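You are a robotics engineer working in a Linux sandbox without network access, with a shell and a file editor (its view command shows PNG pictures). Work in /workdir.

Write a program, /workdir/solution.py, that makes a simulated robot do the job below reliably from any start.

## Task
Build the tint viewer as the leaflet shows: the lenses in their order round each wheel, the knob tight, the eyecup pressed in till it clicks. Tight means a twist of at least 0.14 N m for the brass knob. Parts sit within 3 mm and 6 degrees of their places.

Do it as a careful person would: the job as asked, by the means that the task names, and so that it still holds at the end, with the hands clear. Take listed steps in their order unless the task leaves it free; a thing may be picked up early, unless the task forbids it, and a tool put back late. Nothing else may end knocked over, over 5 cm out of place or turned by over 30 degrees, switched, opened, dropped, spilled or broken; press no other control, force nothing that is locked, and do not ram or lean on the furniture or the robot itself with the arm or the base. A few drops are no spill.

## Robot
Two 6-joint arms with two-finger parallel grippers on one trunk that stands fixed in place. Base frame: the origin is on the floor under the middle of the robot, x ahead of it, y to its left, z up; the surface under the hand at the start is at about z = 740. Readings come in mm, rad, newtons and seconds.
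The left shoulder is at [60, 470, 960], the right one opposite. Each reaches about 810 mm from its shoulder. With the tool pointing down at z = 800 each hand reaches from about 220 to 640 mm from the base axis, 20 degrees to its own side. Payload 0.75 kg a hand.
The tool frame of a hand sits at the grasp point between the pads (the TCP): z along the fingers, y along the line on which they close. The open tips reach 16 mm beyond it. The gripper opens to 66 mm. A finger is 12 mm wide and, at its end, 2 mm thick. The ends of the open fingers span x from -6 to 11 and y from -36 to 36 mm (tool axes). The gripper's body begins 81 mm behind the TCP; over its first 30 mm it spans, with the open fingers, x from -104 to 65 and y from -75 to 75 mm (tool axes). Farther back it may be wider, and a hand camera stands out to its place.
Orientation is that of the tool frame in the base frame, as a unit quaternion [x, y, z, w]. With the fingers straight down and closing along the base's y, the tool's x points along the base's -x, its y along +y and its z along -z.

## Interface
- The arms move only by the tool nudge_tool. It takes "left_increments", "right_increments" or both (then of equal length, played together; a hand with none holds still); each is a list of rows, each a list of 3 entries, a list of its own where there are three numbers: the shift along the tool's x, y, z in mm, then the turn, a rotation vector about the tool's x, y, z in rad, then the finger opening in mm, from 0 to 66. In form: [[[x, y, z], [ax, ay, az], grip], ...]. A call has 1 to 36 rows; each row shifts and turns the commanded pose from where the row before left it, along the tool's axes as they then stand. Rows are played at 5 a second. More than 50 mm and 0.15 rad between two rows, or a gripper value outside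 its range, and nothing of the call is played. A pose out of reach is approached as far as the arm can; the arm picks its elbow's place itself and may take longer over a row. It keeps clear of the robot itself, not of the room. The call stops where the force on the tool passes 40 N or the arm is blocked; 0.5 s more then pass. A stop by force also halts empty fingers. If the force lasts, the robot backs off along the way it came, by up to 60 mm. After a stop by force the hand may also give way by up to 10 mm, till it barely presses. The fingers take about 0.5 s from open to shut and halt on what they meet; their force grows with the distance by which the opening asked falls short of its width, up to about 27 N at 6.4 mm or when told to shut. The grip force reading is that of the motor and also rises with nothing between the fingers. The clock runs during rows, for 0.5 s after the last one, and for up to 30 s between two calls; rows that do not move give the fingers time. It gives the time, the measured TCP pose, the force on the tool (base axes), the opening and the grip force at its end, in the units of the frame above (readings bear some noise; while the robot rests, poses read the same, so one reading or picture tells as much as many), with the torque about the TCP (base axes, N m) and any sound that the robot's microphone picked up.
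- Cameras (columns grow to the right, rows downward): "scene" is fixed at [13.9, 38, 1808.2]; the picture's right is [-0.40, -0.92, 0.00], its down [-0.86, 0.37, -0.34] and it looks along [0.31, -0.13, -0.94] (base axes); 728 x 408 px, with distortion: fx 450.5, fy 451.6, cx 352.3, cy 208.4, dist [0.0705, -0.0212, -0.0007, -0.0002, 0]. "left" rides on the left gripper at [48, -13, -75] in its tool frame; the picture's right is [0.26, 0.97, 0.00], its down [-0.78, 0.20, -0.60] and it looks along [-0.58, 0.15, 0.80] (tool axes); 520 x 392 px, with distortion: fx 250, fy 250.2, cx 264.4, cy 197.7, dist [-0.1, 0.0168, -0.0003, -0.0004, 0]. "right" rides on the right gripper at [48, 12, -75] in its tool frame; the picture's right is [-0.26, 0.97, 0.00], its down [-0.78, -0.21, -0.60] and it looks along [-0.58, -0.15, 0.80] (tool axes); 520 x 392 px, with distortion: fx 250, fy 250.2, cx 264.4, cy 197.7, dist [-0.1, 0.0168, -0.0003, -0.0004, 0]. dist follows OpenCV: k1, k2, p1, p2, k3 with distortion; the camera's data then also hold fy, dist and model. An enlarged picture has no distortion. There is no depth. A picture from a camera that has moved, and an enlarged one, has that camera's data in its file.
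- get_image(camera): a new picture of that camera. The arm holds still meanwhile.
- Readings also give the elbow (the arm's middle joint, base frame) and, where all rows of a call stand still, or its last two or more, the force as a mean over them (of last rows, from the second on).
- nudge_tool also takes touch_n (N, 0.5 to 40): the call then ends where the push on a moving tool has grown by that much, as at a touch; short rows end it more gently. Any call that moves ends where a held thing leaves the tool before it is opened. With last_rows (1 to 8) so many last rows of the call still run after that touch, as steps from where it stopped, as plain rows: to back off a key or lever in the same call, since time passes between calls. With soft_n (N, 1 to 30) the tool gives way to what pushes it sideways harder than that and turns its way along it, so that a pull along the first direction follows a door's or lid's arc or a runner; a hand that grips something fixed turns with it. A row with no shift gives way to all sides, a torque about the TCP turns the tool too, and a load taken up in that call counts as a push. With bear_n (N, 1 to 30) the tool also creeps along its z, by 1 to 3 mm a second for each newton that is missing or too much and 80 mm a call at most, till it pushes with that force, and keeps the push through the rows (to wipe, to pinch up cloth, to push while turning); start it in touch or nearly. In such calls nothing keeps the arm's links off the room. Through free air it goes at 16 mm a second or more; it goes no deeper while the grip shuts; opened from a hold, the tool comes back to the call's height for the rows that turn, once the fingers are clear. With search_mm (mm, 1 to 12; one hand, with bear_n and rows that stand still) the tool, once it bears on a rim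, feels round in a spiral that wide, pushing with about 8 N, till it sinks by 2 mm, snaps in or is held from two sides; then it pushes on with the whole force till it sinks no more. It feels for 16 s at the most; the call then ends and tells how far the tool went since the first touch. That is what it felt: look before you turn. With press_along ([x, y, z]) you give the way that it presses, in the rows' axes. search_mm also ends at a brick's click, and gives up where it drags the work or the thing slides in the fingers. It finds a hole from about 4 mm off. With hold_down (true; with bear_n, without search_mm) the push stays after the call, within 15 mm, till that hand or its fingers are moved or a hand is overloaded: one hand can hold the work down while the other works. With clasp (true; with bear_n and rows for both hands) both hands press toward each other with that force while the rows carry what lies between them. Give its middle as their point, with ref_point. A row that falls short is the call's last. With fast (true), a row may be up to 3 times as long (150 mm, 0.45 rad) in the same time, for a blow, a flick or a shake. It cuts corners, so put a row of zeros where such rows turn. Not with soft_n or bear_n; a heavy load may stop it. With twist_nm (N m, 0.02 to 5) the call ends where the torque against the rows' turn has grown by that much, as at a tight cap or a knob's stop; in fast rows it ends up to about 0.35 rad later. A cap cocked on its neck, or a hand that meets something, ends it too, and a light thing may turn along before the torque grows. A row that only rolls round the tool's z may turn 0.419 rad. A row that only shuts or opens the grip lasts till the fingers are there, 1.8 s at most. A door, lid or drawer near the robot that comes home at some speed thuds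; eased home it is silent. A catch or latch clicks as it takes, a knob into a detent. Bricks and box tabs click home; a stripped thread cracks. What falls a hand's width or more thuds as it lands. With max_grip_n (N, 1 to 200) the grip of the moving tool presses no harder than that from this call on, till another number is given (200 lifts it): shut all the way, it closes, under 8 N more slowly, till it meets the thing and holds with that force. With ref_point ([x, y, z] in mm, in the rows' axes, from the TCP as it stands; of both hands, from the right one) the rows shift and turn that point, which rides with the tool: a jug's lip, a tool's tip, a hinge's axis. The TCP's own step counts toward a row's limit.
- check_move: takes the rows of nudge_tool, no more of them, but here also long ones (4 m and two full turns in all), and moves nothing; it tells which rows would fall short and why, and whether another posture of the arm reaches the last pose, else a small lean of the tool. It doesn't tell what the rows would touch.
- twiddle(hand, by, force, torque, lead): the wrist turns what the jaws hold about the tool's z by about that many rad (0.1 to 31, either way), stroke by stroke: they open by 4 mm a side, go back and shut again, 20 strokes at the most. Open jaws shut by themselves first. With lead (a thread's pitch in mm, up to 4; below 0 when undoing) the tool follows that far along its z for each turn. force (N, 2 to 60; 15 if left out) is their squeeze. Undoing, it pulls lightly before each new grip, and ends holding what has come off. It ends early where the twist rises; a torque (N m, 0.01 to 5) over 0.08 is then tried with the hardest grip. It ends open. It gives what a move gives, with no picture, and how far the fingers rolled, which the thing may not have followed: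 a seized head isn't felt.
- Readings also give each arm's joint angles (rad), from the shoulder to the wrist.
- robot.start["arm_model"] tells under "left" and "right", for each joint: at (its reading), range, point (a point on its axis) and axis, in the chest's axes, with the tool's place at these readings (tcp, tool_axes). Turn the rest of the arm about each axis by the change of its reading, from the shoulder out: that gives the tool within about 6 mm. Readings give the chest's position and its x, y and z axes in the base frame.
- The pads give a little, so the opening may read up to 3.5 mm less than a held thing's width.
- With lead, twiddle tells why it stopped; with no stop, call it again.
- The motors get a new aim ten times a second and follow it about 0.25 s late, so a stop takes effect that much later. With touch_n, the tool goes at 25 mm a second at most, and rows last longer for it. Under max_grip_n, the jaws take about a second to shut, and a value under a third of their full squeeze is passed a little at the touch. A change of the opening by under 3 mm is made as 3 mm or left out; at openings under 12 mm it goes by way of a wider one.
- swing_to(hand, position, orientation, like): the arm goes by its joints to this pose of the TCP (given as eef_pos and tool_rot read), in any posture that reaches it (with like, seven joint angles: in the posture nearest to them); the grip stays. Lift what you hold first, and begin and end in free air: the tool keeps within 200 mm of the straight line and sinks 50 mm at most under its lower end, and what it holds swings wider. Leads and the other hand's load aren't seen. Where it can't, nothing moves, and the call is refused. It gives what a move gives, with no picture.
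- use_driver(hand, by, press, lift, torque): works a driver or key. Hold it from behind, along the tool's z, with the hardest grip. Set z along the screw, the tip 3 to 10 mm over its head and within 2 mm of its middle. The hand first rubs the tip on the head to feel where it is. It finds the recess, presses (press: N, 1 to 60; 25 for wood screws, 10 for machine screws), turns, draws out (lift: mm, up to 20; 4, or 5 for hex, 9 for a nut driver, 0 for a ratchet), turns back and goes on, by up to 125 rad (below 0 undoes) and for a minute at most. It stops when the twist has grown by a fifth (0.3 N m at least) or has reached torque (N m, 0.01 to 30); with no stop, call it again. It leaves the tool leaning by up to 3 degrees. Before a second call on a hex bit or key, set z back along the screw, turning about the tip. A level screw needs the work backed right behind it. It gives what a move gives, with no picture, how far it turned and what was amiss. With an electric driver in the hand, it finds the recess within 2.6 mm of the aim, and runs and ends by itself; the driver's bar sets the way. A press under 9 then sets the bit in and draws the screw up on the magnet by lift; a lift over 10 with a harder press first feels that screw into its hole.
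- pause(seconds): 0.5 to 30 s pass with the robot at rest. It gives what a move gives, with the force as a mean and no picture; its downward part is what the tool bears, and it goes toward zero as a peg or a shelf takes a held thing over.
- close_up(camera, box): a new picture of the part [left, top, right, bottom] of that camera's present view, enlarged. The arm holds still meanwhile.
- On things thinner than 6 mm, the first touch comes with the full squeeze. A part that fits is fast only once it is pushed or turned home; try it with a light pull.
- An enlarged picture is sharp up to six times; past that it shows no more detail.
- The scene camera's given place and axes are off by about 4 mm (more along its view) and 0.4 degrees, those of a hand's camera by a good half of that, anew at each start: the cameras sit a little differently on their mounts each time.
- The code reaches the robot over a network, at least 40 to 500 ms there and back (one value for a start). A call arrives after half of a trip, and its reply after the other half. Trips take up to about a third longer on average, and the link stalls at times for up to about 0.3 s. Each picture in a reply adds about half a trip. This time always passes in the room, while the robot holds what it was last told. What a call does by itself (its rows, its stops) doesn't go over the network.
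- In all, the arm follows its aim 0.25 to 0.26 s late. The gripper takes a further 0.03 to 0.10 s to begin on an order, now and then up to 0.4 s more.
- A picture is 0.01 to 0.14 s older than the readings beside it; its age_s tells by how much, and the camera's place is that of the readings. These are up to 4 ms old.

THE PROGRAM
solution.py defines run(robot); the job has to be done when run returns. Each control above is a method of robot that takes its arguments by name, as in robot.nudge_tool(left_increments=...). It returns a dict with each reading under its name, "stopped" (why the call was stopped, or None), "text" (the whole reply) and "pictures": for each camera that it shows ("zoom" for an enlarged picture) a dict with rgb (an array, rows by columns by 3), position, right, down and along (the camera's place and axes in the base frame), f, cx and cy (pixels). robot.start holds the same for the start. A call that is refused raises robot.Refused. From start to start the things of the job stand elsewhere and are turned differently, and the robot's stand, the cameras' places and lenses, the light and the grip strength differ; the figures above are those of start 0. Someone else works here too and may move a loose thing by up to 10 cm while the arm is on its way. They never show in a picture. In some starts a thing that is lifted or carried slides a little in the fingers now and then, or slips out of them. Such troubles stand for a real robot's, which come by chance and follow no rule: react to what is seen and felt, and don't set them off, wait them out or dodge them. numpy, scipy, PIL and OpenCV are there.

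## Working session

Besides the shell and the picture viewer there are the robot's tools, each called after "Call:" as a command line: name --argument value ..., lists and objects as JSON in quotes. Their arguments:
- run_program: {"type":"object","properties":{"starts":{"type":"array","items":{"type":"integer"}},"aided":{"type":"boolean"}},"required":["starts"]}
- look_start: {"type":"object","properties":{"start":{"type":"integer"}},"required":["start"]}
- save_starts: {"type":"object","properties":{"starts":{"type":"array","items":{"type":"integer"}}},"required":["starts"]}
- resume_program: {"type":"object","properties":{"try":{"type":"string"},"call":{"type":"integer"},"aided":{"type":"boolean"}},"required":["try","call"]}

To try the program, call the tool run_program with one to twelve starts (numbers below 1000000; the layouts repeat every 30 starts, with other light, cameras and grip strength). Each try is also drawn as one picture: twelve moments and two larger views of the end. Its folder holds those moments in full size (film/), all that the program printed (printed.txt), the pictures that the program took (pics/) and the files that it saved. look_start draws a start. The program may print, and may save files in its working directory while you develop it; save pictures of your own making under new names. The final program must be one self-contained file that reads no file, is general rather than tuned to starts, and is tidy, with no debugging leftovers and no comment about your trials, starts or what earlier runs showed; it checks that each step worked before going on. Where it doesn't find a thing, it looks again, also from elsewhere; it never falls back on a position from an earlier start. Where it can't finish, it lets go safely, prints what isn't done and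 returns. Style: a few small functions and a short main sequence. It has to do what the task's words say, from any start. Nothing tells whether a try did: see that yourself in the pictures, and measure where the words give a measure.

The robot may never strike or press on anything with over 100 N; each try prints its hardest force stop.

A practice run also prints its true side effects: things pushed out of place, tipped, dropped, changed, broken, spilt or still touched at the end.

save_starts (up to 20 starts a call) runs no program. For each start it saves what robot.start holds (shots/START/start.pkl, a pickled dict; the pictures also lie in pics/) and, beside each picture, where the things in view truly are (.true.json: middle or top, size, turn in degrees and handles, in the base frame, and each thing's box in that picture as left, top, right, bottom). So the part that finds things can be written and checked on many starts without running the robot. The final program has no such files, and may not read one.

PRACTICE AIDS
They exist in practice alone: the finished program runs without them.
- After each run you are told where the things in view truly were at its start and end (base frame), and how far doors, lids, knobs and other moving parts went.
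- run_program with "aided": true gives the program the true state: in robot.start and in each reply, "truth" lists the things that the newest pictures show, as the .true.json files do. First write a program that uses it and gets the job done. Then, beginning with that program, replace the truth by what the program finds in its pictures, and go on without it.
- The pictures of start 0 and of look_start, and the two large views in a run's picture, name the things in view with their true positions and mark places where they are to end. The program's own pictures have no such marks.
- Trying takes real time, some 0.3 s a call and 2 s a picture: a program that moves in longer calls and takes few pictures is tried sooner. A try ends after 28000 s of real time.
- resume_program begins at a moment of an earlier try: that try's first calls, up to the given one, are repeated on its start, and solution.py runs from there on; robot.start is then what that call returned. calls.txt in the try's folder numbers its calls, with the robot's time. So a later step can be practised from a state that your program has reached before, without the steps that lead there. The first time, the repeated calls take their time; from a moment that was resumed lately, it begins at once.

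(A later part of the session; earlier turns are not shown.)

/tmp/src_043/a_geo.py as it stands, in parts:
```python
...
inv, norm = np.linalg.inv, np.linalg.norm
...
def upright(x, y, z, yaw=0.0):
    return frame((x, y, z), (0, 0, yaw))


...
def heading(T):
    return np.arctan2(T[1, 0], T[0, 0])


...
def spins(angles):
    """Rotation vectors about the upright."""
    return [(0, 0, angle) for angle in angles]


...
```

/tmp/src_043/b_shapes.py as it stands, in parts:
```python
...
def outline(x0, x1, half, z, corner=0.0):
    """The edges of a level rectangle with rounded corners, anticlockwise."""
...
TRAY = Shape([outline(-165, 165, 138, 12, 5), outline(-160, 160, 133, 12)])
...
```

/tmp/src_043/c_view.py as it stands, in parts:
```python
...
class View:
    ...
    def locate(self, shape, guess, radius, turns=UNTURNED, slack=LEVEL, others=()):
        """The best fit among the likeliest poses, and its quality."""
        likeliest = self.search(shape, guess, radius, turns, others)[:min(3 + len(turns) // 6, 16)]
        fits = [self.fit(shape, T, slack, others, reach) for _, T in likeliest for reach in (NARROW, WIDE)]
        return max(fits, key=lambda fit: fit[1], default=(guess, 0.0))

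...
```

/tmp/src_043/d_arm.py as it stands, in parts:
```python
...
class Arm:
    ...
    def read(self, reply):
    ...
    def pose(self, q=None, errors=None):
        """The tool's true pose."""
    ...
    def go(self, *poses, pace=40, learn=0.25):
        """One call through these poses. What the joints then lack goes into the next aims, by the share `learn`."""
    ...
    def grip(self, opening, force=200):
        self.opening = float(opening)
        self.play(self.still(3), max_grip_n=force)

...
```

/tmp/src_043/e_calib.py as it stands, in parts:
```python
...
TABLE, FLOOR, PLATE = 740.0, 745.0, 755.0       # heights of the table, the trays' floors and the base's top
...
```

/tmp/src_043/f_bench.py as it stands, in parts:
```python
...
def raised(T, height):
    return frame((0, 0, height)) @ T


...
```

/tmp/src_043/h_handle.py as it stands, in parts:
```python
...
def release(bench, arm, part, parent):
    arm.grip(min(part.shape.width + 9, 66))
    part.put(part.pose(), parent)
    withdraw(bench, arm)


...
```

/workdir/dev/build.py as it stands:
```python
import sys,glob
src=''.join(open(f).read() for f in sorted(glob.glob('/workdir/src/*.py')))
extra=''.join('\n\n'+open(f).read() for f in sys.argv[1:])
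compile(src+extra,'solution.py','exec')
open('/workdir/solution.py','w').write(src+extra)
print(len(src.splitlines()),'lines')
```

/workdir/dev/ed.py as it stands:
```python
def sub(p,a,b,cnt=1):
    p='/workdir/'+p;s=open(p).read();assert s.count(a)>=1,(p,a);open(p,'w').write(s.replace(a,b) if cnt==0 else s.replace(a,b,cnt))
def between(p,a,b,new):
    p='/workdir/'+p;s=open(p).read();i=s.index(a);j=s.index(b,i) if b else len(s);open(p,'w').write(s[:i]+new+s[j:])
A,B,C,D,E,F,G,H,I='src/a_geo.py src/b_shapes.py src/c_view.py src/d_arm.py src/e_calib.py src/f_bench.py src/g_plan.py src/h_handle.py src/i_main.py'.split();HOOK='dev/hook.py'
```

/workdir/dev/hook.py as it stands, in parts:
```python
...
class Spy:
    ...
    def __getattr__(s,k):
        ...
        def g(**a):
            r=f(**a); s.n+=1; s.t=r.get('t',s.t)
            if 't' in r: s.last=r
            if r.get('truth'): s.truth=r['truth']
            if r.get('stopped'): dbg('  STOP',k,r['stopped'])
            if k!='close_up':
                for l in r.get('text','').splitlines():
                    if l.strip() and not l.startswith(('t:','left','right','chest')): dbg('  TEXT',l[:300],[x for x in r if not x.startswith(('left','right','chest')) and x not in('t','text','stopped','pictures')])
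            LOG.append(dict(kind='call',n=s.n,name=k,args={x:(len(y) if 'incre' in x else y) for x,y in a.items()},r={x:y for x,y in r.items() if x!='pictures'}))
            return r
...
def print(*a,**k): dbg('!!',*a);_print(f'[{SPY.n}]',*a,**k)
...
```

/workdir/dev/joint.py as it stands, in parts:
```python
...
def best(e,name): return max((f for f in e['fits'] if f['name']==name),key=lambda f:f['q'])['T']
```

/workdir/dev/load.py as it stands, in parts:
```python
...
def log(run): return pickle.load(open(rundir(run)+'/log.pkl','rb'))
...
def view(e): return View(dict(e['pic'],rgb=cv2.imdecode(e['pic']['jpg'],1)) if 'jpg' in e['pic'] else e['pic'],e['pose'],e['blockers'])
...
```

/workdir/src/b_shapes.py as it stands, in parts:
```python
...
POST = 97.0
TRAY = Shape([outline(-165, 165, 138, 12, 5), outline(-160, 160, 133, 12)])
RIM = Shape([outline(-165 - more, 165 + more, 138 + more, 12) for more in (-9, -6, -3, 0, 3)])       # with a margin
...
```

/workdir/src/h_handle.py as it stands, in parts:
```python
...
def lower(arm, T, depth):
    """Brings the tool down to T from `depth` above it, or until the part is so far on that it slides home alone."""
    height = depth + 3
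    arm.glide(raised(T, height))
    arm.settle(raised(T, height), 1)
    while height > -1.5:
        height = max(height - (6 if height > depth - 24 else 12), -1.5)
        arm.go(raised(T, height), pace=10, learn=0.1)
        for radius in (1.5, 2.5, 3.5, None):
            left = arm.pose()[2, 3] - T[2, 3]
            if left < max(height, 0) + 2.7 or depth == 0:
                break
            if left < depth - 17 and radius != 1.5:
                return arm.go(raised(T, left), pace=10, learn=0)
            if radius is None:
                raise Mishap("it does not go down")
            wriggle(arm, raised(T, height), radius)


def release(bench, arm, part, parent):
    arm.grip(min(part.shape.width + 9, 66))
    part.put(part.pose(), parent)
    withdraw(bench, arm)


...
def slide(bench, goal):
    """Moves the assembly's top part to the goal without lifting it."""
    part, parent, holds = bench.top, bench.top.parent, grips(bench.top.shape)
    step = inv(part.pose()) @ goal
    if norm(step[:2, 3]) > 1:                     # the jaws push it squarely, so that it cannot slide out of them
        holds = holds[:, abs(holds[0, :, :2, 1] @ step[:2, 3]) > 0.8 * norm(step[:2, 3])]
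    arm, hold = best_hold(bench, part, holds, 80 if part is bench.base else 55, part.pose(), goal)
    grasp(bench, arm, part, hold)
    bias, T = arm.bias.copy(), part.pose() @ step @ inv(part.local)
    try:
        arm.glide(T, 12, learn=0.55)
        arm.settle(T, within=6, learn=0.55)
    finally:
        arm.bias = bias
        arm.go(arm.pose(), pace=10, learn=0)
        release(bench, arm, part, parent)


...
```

```bash
cd /workdir && cat > /tmp/f.py <<'E'
exec(open('/workdir/dev/load.py').read())
L=log('043_start150')
for e in L:
    if e['kind']=='call' and 176<=e['n']<=199 and e['name']!='close_up':
        r=e['r'];print(e['n'],e['name'],e['args'] if e['name']!='swing_to' else '',np.array(r['right_eef_pos']),np.array(r['right_ft_force']),np.array(r['right_torque']),r['right_finger_gap'],np.array(r['right_joint angles']))
E
python3 /tmp/f.py; cat > /tmp/g.py <<'E'
exec(open('/workdir/dev/load.py').read())
for d in sorted(glob.glob('/workdir/runs/043_*')):
    L=pickle.load(open(d+'/log.pkl','rb'))
    F=sorted([(round(float(norm(e['r'][s+'_ft_force'])),0),e['n'],s[0],e['r'][s+'_ft_force']) for e in L if e['kind']=='call' and e['name']!='close_up' for s in('left','right') if s+'_ft_force' in e['r']],reverse=True)
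    print(d[-3:],F[:5])
E
python3 /tmp/g.py
```

```text
177 nudge_tool {'right_increments': 3, 'max_grip_n': 200} [296.3  29.6 765.5] [-2.1 -3.7  1.4] [-0.09  0.04 -0.01] 24.6 [ 1.14  0.99  0.    0.95 -0.03  1.25  0.02]
178 nudge_tool {'right_increments': 5} [297.2  31.6 783.9] [ 2.4  4.6 -1.5] [-0.08  0.05  0.  ] 24.6 [ 1.14  0.96  0.    0.94 -0.04  1.28  0.02]
179 nudge_tool {'right_increments': 11} [289.4 -99.6 867.6] [ 1.3  2.8 -1.4] [-0.09  0.03  0.04] 24.6 [ 1.03  0.43  0.    1.62 -0.04  1.14  0.12]
182 nudge_tool {'right_increments': 4} [290.  -98.8 851.7] [2.  0.3 1.5] [-0.06  0.05  0.  ] 24.6 [ 1.03  0.46  0.    1.64 -0.04  1.09  0.12]
183 nudge_tool {'right_increments': 3} [290.1 -99.  851.7] [-2.  -3.2 -0.6] [ 0.04 -0.02  0.04] 24.6 [ 1.03  0.46  0.    1.63 -0.04  1.1   0.12]
184 nudge_tool {'right_increments': 3} [291.2 -98.3 848. ] [-1.  -0.1  6.6] [-0.1   0.06 -0.01] 24.6 [ 1.03  0.47  0.    1.64 -0.04  1.08  0.13]
185 nudge_tool {'right_increments': 3} [290.6 -99.2 839.5] [-0.2 -0.9  0.8] [-0.08  0.05 -0.02] 24.6 [ 1.03  0.48  0.    1.65 -0.04  1.06  0.13]
186 nudge_tool {'right_increments': 3} [291.  -98.6 837.6] [-2.4 -3.6 10.7] [-0.17  0.12  0.03] 24.6 [ 1.03  0.49  0.    1.65 -0.04  1.06  0.13]
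187 nudge_tool {'right_increments': 27} [ 290.3 -100.3  833. ] [ 1.2  1.1 -1.7] [ 0.06 -0.01 -0.03] 24.6 [ 1.03  0.49  0.    1.66 -0.03  1.05  0.13]
188 nudge_tool {'right_increments': 3} [ 290.3 -100.   827.1] [-0.7 -0.5  1.3] [ 0.    0.01 -0.02] 24.6 [ 1.03  0.5   0.    1.66 -0.03  1.03  0.12]
189 nudge_tool {'right_increments': 3} [290.3 -99.7 821.6] [-0.8 -0.5  1.3] [-0.12  0.04 -0.03] 24.6 [ 1.03  0.52  0.    1.66 -0.03  1.02  0.12]
190 nudge_tool {'right_increments': 3} [290.2 -99.7 810.6] [ 0.3 -0.2  1.6] [-0.05  0.08 -0.02] 24.6 [ 1.03  0.54  0.    1.67 -0.03  0.99  0.12]
191 nudge_tool {'right_increments': 3} [290.2 -99.9 798.2] [-0.6  1.3  0.9] [-0.07  0.06  0.  ] 24.6 [ 1.03  0.56  0.    1.67 -0.03  0.96  0.12]
192 nudge_tool {'right_increments': 3} [290.2 -99.9 785.1] [-1.1 -1.5  2.4] [-0.09  0.07  0.  ] 24.6 [ 1.03  0.59  0.    1.68 -0.03  0.93  0.12]
193 nudge_tool {'right_increments': 3} [290.1 -99.8 773.6] [-0.2  0.6  0.8] [-0.08  0.05 -0.04] 24.6 [ 1.03  0.61  0.    1.68 -0.03  0.9   0.13]
194 nudge_tool {'right_increments': 3} [290.  -99.7 771.1] [-2.8 -5.4  8.6] [-0.07  0.   -0.02] 24.6 [ 1.03  0.62  0.    1.68 -0.03  0.9   0.13]
195 nudge_tool {'right_increments': 3, 'max_grip_n': 200} [ 290.7 -100.3  770.5] [-0.4 -0.3  4.2] [0.13 0.05 0.03] 34.6 [ 1.02  0.62  0.    1.68 -0.03  0.89  0.12]
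196 pause {'seconds': 0.5} [ 290.7 -100.3  770.5] [ 0.2 -2.2  3.2] [ 0.11  0.02 -0.03] 34.6 [ 1.02  0.62  0.    1.68 -0.03  0.89  0.12]
197 swing_to  [ 290.7 -100.3  770.5] [ 0.  -1.1  2.9] [ 0.13 -0.03  0.03] 34.6 [ 1.02  0.62  0.    1.68 -0.03  0.89  0.12]
198 pause {'seconds': 0.5} [ 290.7 -100.3  770.5] [-0.1 -1.   3. ] [ 0.13 -0.03  0.  ] 34.6 [ 1.02  0.62  0.    1.68 -0.03  0.89  0.12]
199 nudge_tool {'right_increments': 5} [294.  -95.5 795. ] [ 0.7 -0.7 -2.2] [ 0.05 -0.05  0.03] 34.8 [ 1.02  0.57  0.    1.67 -0.04  0.93  0.12]
150 [(26.0, 825, 'r', [0.0, 2.7, 25.9]), (20.0, 824, 'r', [1.1, 1.6, 20.1]), (19.0, 823, 'r', [0.0, -0.1, 18.7]), (15.0, 822, 'r', [-0.4, 0.2, 14.8]), (15.0, 633, 'r', [-4.8, -2.8, 13.9])]
152 [(27.0, 766, 'l', [2.1, -4.2, 26.6]), (25.0, 765, 'l', [3.6, -4.9, 24.1]), (17.0, 764, 'l', [-1.9, 1.7, 16.8]), (15.0, 763, 'l', [1.7, -3.0, 14.4]), (13.0, 592, 'r', [-2.7, -4.7, 11.7])]
153 [(25.0, 753, 'r', [1.8, 3.1, 25.2]), (23.0, 752, 'r', [2.0, 2.5, 23.1]), (18.0, 751, 'r', [-0.3, 1.8, 17.5]), (13.0, 750, 'r', [1.8, 2.1, 13.2]), (12.0, 385, 'l', [-5.4, 9.3, 5.9])]
155 [(20.0, 797, 'l', [0.0, -0.7, 20.2]), (18.0, 796, 'l', [0.5, -0.7, 18.1]), (17.0, 182, 'l', [-2.7, 4.7, 16.2]), (14.0, 401, 'r', [-0.5, -1.5, 13.9]), (13.0, 135, 'r', [12.0, 4.6, -0.2])]
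157 [(29.0, 762, 'r', [2.3, 1.9, 29.2]), (20.0, 761, 'r', [2.3, 0.9, 19.4]), (17.0, 760, 'r', [0.4, 1.7, 16.6]), (14.0, 196, 'l', [-2.0, 3.3, 13.4]), (13.0, 139, 'r', [10.3, 6.7, -3.5])]
159 [(29.0, 870, 'l', [0.9, -1.1, 29.1]), (24.0, 869, 'l', [1.9, -2.3, 23.7]), (18.0, 868, 'l', [0.9, -1.6, 18.0]), (14.0, 867, 'l', [1.5, -1.3, 13.7]), (12.0, 191, 'r', [-3.4, -8.7, 6.8])]
161 [(29.0, 783, 'l', [2.3, -2.1, 28.5]), (20.0, 782, 'l', [2.6, -2.8, 20.0]), (17.0, 781, 'l', [1.5, -1.6, 17.1]), (15.0, 656, 'l', [-2.1, 2.3, 14.8]), (13.0, 780, 'l', [-0.6, 1.0, 13.2])]
163 [(22.0, 770, 'l', [2.3, -3.6, 21.4]), (17.0, 769, 'l', [1.5, -2.3, 16.9]), (12.0, 134, 'l', [9.3, -7.8, -2.8]), (11.0, 768, 'l', [-1.2, 1.8, 11.2]), (11.0, 586, 'l', [1.5, 0.8, 10.7])]
164 [(21.0, 714, 'r', [-0.1, 2.5, 20.9]), (16.0, 713, 'r', [2.0, 1.4, 15.9]), (13.0, 132, 'r', [10.0, 7.3, -3.5]), (12.0, 712, 'r', [-1.2, -1.3, 11.6]), (12.0, 562, 'r', [-2.9, -5.5, 10.5])]
166 [(21.0, 766, 'l', [2.9, -2.8, 21.1]), (16.0, 765, 'l', [0.4, -1.2, 16.2]), (14.0, 764, 'l', [1.9, -2.5, 13.7]), (14.0, 172, 'l', [-4.6, 5.3, 12.5]), (13.0, 296, 'l', [-6.4, 7.6, 9.1])]
168 [(24.0, 189, 'r', [-8.7, -10.0, 20.3]), (21.0, 896, 'r', [-0.3, -0.6, 20.9]), (17.0, 895, 'r', [1.9, 2.3, 16.6]), (14.0, 894, 'r', [1.5, 1.5, 13.9]), (14.0, 187, 'r', [-4.2, -4.4, 12.9])]
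169 [(28.0, 838, 'r', [0.1, 1.5, 27.8]), (23.0, 837, 'r', [0.8, 1.3, 22.6]), (17.0, 836, 'r', [0.4, -0.7, 17.1]), (13.0, 835, 'r', [-0.4, -0.4, 13.1]), (13.0, 823, 'r', [-1.4, -1.4, 13.2])]
```

```bash
cd /workdir && grep -v "stops so far" runs/043_start168/dbg.txt | awk -F'[][ ]' '$2>=585 && $2<=670' | cut -c1-200; echo; grep -h names runs/043_start168/dbg.txt runs/043_start169/dbg.txt | cut -c1-500; awk -F'[][ ]' '$2>=338 && $2<=385' runs/043_start169/dbg.txt | cut -c1-200
```

```text
[585 1089s]   work [-0.5 -0.3 -0.7] [0.  0.  0.1] post 0.1 wheel 3.5 [0.62, 0.65]
[586 1093s]   settle 0 [0.3 0.4 1.8] [-0.  -0.1  0.4]
[588 1096s]   lower 9>10.8(0.5) 3>3.5(0.1) -2>-0.7(0.4) | [ 0.3  0.3 -0.7] [ 0.2 -0.2  0.1]
[589 1097s]   grip 49 gap 49.4 [ 0.3  0.5 -0.3] [ 0.2 -0.1 -0. ]
[592 1100s]   sight LENS [-0.7  1.1  0.4] [ 0. -0. -0.] 0.93
[592 1100s] == checkpoint step 21 cream lens
[592 1100s] route left lean 0.0 facing -45 -45 from [456. 167. 746.] to [411. 105. 745.] STOPOVER
[595 1110s]   sight LENS [-0.5 -1.5 -0.3] [0. 0. 0.] 0.95
[602 1121s]   settle 2 [-0.  -0.9 -0.3] [-0.1 -0.1  0. ]
[603 1121s]   sight LENS [ 0.   0.1 -0.3] [ 0. -0.  0.] 0.89
[604 1123s]   grip 0 gap 38.3 [ 0.1 -0.  -0. ] [-0. -0.  0.]
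[607 1127s]   hold True [-0.2 -0.4 -0.2] [ 0.1 -0.  -0. ] 0.9 gap 38.3
[609 1131s]   settle 1 [-0.6 -1.   0.3] [-0.1  0.1 -0. ]
[610 1132s]   lower 3>0.8(0.7) 3>3.3(1.2) -2>0.6(1.3) | [ 0.1 -1.3  0.6] [-0.3 -0.2 -0.2]
[611 1135s]   grip 49 gap 49.3 [-0.4  0.6 -0.1] [0.2 0.1 0. ]
[614 1138s]   sight LENS [ 0. -1.  1.] [0. 0. 0.] 0.95
[614 1138s] route right lean 0.5 facing 60 112 from [412. 104. 746.] to [ 423. -145.  790.] 
[617 1149s]   sight LENS [-0.8 -1.3 -0.1] [ 0. -0.  0.] 0.89
[623 1159s]   settle 1 [-0.  -0.5 -0.4] [-0.2  0.2  0.1]
[624 1159s]   sight LENS NONE 0.11
[624 1159s] !! cream lens: it is not where it was
[632 1171s] inspect LENS [ 423. -145.  790.] 0.73 
[635 1183s] tray [-0.6 -1.4  0. ] [0. 0. 0.] 0.9
[638 1190s] tray [-0.2  0.8  0. ] [0.  0.  2.3] 0.69
[638 1190s] scan [411. 103. 745.] (0, True, 0.55)
[643 1206s] inspect LENS [486.  97. 745.] 0.93 + [485.  96. 753.] tilt 0.0
[645 1209s]   sight LENS [-0.1 -0.1  0. ] [ 0. -0.  0.] 0.95
[645 1209s] names cream:l:485,96:255,255,255
[645 1209s] route left lean 0.0 facing -45 -45 from [485.  96. 746.] to [411. 105. 745.] STOPOVER
[647 1214s]   sight LENS [ 0.3 -0.3 -0.3] [0. 0. 0.] 0.95
[652 1222s]   settle 0 [ 0.7 -0.7  1.6] [-0.1 -0.2 -0.1]
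[653 1222s]   sight LENS [-0.  -0.2 -0.4] [ 0. -0.  0.] 0.88
[654 1225s]   grip 0 gap 38.4 [ 0.   0.1 -0.1] [ 0. -0. -0.]
[657 1229s]   hold True [ 0.5  0.6 -0. ] [ 0. -0.  0.] 0.92 gap 38.4
[659 1233s]   settle 1 [ 0.1  0.1 -0.6] [0.1 0.1 0.1]
[660 1234s]   lower 3>1.3(1.2) 3>2.4(0.1) -2>0.5(0.3) | [0.3 0.  0.5] [-0.1 -0.2  0.1]
[661 1236s]   grip 49 gap 49.4 [-0.6 -0.3 -1.2] [ 0.   0.1 -0. ]
[664 1239s]   sight LENS [ 0.1 -0.1  1. ] [0. 0. 0.] 0.93
[664 1239s] route right lean 0.5 facing 60 112 from [412. 105. 746.] to [ 423. -145.  790.] 
[667 1251s]   sight LENS [-0.7 -1.4  0.1] [ 0. -0.  0.] 0.9

[126 252s] names cream:l:456,167:255,255,252 blue:l:456,236:83,124,233 green:l:457,99:102,210,116 orange:l:386,235:255,183,104 black:l:387,99:93,89,85 brown:l:386,167:147,102,73 purple:r:389,-448:152,95,195 yellow:r:388,-354:254,252,99 red:r:459,-422:246,72,71 teal:r:457,-551:59,211,194 pink:r:448,-298:249,174,199 grey:r:459,-490:178,172,165
[645 1209s] names cream:l:485,96:255,255,255
[120 205s] names blue:l:450,336:90,126,229 green:l:452,200:95,185,98 cream:l:443,261:224,222,209 orange:l:380,335:236,179,121 black:l:382,199:100,90,83 brown:l:363,269:153,101,72 purple:r:389,-322:188,122,231 yellow:r:385,-254:254,254,136 pink:r:455,-251:238,187,208 red:r:459,-319:245,98,94 grey:r:462,-387:219,207,195 teal:r:372,-405:83,219,199
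[377 641s] names yellow:r:419,-188:251,252,149
[339 555s]   sight LENS [ 1.9  0.1 -0. ] [ 0. -0. -0.] 0.93
[339 555s] == checkpoint step 12 yellow lens
[339 555s] route right lean 0.0 facing 30 116 from [ 385. -254.  747.] to [415. -97. 765.] 
[342 563s]   sight LENS NONE 0.19
[342 563s] !! yellow lens: it is not where it was
[350 572s] inspect LENS [415. -97. 765.] 0.14 
[353 584s] tray [-3. -1.  0.] [0. 0. 0.] 0.67
[356 590s] tray [-5.6 -0.6  0. ] [0.  0.  2.3] 0.63
[356 590s] scan [ 385. -254.  745.] (0, True, 0.55)
[362 616s]   confirm True 0.81
[362 616s] inspect LENS [ 421. -188.  759.] 0.81 + [ 419. -188.  754.] tilt 0.2
[364 620s]   sight LENS [-0.6 -0.6 -0.5] [-0. -0.  0.] 0.91
[366 623s]   sight LENS [-0.4 -0.7 -0.2] [ 0. -0. -0.] 0.91
[368 626s]   sight LENS [-0.4 -0.6 -0.2] [ 0. -0.  0.] 0.94
[370 629s]   sight LENS [-0.2  0.2  0.2] [-0.  0. -0.] 0.92
[373 635s]   sight LENS [-0.5  0.5 -0.6] [0. 0. 0.] 0.9
[375 638s]   sight LENS [-0.2  0.2 -0.7] [0. 0. 0.] 0.94
[377 641s]   sight LENS [-0.   0.1  0.3] [ 0.  0. -0.] 0.94
[377 641s] names yellow:r:419,-188:251,252,149
[377 641s] route right lean 0.0 facing 48 116 from [ 419. -188.  747.] to [415. -97. 765.] 
[380 646s]   sight LENS [ 0.5 -0.1 -0.7] [-0.  0. -0.] 0.89
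[385 653s]   settle 0 [ 0.8 -0.4  0.2] [0.  0.2 0.1]
```

```bash
cd /workdir && python3 - <<'E'
exec(open('dev/ed.py').read())
sub(B,"outline(-160, 160, 133, 12)])","outline(-160, 160, 133, 12)], repeat=2)")
sub(H,'''def release(bench, arm, part, parent):
    arm.grip(''','''def release(bench, arm, part, parent):
    """Stops pushing, so that the soft arm does not spring forward, and lets go."""
    arm.go(arm.pose(), pace=10, learn=0)
    arm.grip(''')
sub(H,'''        arm.bias = bias
        arm.go(arm.pose(), pace=10, learn=0)
''','''        arm.bias = bias
''')
sub(H,"                return arm.go(raised(T, left), pace=10, learn=0)\n","                return\n")
E
cat > /tmp/t.py <<'E'
exec(open('/workdir/dev/load.py').read())
for d in sorted(glob.glob('/workdir/runs/043_*')):
    L=pickle.load(open(d+'/log.pkl','rb'));out=[]
    for e in L:
        if e['kind']=='view' and e['fits'] and e['fits'][0]['name']=='TRAY':
            v=view(e);best=max(e['fits'],key=lambda f:f['q']);g=upright(*best['T'][:2,3],TABLE)
            T,q=v.locate(TRAY,g,110,spins(np.arange(-0.32,0.33,0.04)))
            out.append((T[1,3]>best['T'][1,3]-1e9 and T[1,3],f"{e['n']}:{T[0,3]:.0f},{T[1,3]:.0f},{np.degrees(heading(T)):.1f}({np.degrees(heading(best['T'])):.1f})q{best['q']:.2f}"))
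    m=np.mean([o[0] for o in out])
    print(d[-3:],'L',' '.join(o[1] for o in out if o[0]>m));print('    R',' '.join(o[1] for o in out if o[0]<m))
E
python3 /tmp/t.py
```

```text
150 L 38:411,133,0.4(0.0)q0.77 206:414,135,0.7(2.3)q0.75 400:410,134,0.4(-4.6)q0.77 643:410,134,0.4(2.3)q0.88
    R 41:413,-393,0.1(-0.0)q0.67 209:413,-392,0.3(-2.3)q0.69 403:418,-392,0.3(-0.0)q0.73 646:418,-392,0.3(2.3)q0.72
152 L 38:461,276,1.1(2.3)q0.84 206:460,277,1.0(4.6)q0.82 396:459,277,1.2(2.3)q0.84 601:459,277,1.2(0.0)q0.78
    R 41:462,-242,0.0(2.3)q0.64 209:461,-242,0.0(0.0)q0.72 399:461,-242,0.0(0.0)q0.70 604:461,-242,0.1(0.0)q0.73
153 L 38:456,182,-0.0(0.0)q0.56 197:457,181,-0.2(0.0)q0.74 391:462,183,0.4(0.0)q0.75 591:457,182,-0.1(0.0)q0.74
    R 41:454,-345,-0.2(-2.3)q0.68 200:454,-345,-0.1(-2.3)q0.68 394:453,-344,-0.2(2.3)q0.68 594:454,-345,-0.1(-2.3)q0.73
155 L 38:455,277,0.4(-4.6)q0.81 194:455,276,0.5(-2.3)q0.78 212:455,277,0.5(-2.3)q0.79 410:455,277,0.5(0.0)q0.77 618:459,278,0.8(-2.3)q0.77
    R 41:456,-243,-0.2(-0.0)q0.66 197:456,-243,-0.1(-2.3)q0.68 215:455,-244,-0.1(-0.0)q0.69 413:455,-244,0.1(-4.6)q0.69 621:454,-244,0.2(-0.0)q0.81
157 L 38:458,182,0.2(0.0)q0.83 202:459,183,0.2(2.3)q0.77 396:459,183,0.2(0.0)q0.78 599:459,183,0.2(2.3)q0.81
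    R 41:455,-342,0.1(2.3)q0.67 205:454,-342,0.1(-0.0)q0.71 399:454,-342,0.1(2.3)q0.73 602:459,-342,0.2(-0.0)q0.72
159 L 38:401,334,0.2(-4.6)q0.79 198:401,333,0.2(-4.6)q0.73 343:401,334,0.2(-4.6)q0.75 441:401,334,0.1(-4.6)q0.75 686:401,334,0.1(-4.6)q0.76
    R 41:403,-193,0.0(-2.3)q0.70 201:403,-193,0.1(-4.6)q0.71 346:403,-192,0.1(-4.6)q0.67 444:403,-192,0.1(-2.3)q0.66 689:403,-192,0.0(2.3)q0.67
161 L 38:465,272,-1.2(-2.3)q0.78 201:466,272,-1.2(-4.6)q0.76 400:465,273,-1.4(0.0)q0.81 616:470,274,-1.1(-2.3)q0.82
    R 41:455,-253,-1.3(-6.9)q0.67 204:455,-254,-1.3(-0.0)q0.68 403:460,-253,-1.3(-0.0)q0.66 619:455,-254,-1.2(-2.3)q0.64
163 L 38:454,285,0.3(4.6)q0.80 194:453,285,0.3(2.3)q0.77 393:453,285,0.2(-2.3)q0.75 603:452,286,0.1(2.3)q0.78
    R 41:462,-239,0.0(2.3)q0.65 197:457,-240,0.1(-0.0)q0.68 396:456,-241,0.0(4.6)q0.65 606:456,-241,0.0(-0.0)q0.66
164 L 38:409,239,-5.3(0.0)q0.77 191:406,240,-5.5(-6.9)q0.76 381:402,241,-5.5(-6.9)q0.78 571:402,240,-5.4(-4.6)q0.78
    R 41:404,-297,-0.8(-4.6)q0.66 194:403,-297,-0.8(-0.0)q0.69 384:404,-297,-0.7(-0.0)q0.69 574:403,-297,-0.6(-0.0)q0.69
166 L 40:511,282,0.1(-2.3)q0.78 184:507,282,-0.1(4.6)q0.76 398:507,283,-0.2(-4.6)q0.79 600:508,282,-0.3(0.0)q0.78
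    R 43:514,-243,-0.2(2.3)q0.69 187:513,-243,-0.2(-0.0)q0.69 401:509,-243,-0.2(-0.0)q0.67 603:508,-244,-0.1(2.3)q0.66
168 L 36:505,134,0.3(0.0)q0.84 202:504,134,0.3(4.6)q0.78 435:508,134,0.7(0.0)q0.88 635:509,133,0.6(0.0)q0.90 713:504,133,0.3(-2.3)q0.78
    R 39:506,-392,0.2(-0.0)q0.65 205:506,-391,0.2(2.3)q0.69 438:506,-391,0.2(-2.3)q0.69 638:506,-391,0.2(2.3)q0.69 716:511,-391,0.3(-0.0)q0.76
169 L 38:498,236,0.9(0.0)q0.70 198:501,237,2.0(6.9)q0.70 353:502,234,0.1(0.0)q0.67 429:498,235,0.5(2.3)q0.73 654:498,235,0.5(0.0)q0.69
    R 41:505,-286,2.7(2.3)q0.66 201:504,-287,2.7(4.6)q0.67 356:504,-287,2.7(4.6)q0.63 432:504,-287,2.7(4.6)q0.63 657:504,-286,2.5(4.6)q0.59
```

```bash
cd /workdir && sed -i "s/if l.strip() and not l.startswith(('t:','left','right','chest'))/if l.strip() and not l.startswith(('t:','left','right','chest','stops so far'))/" dev/hook.py && python3 dev/build.py dev/hook.py && python3 dev/lint.py | grep -v "unused local"; rm -rf /tmp/src_044; cp -r src /tmp/src_044
```

```text
1775 lines
unused globals {'hole'}
unused methods set()
stored, never read set()
unknown attrs set()
long lines []
```

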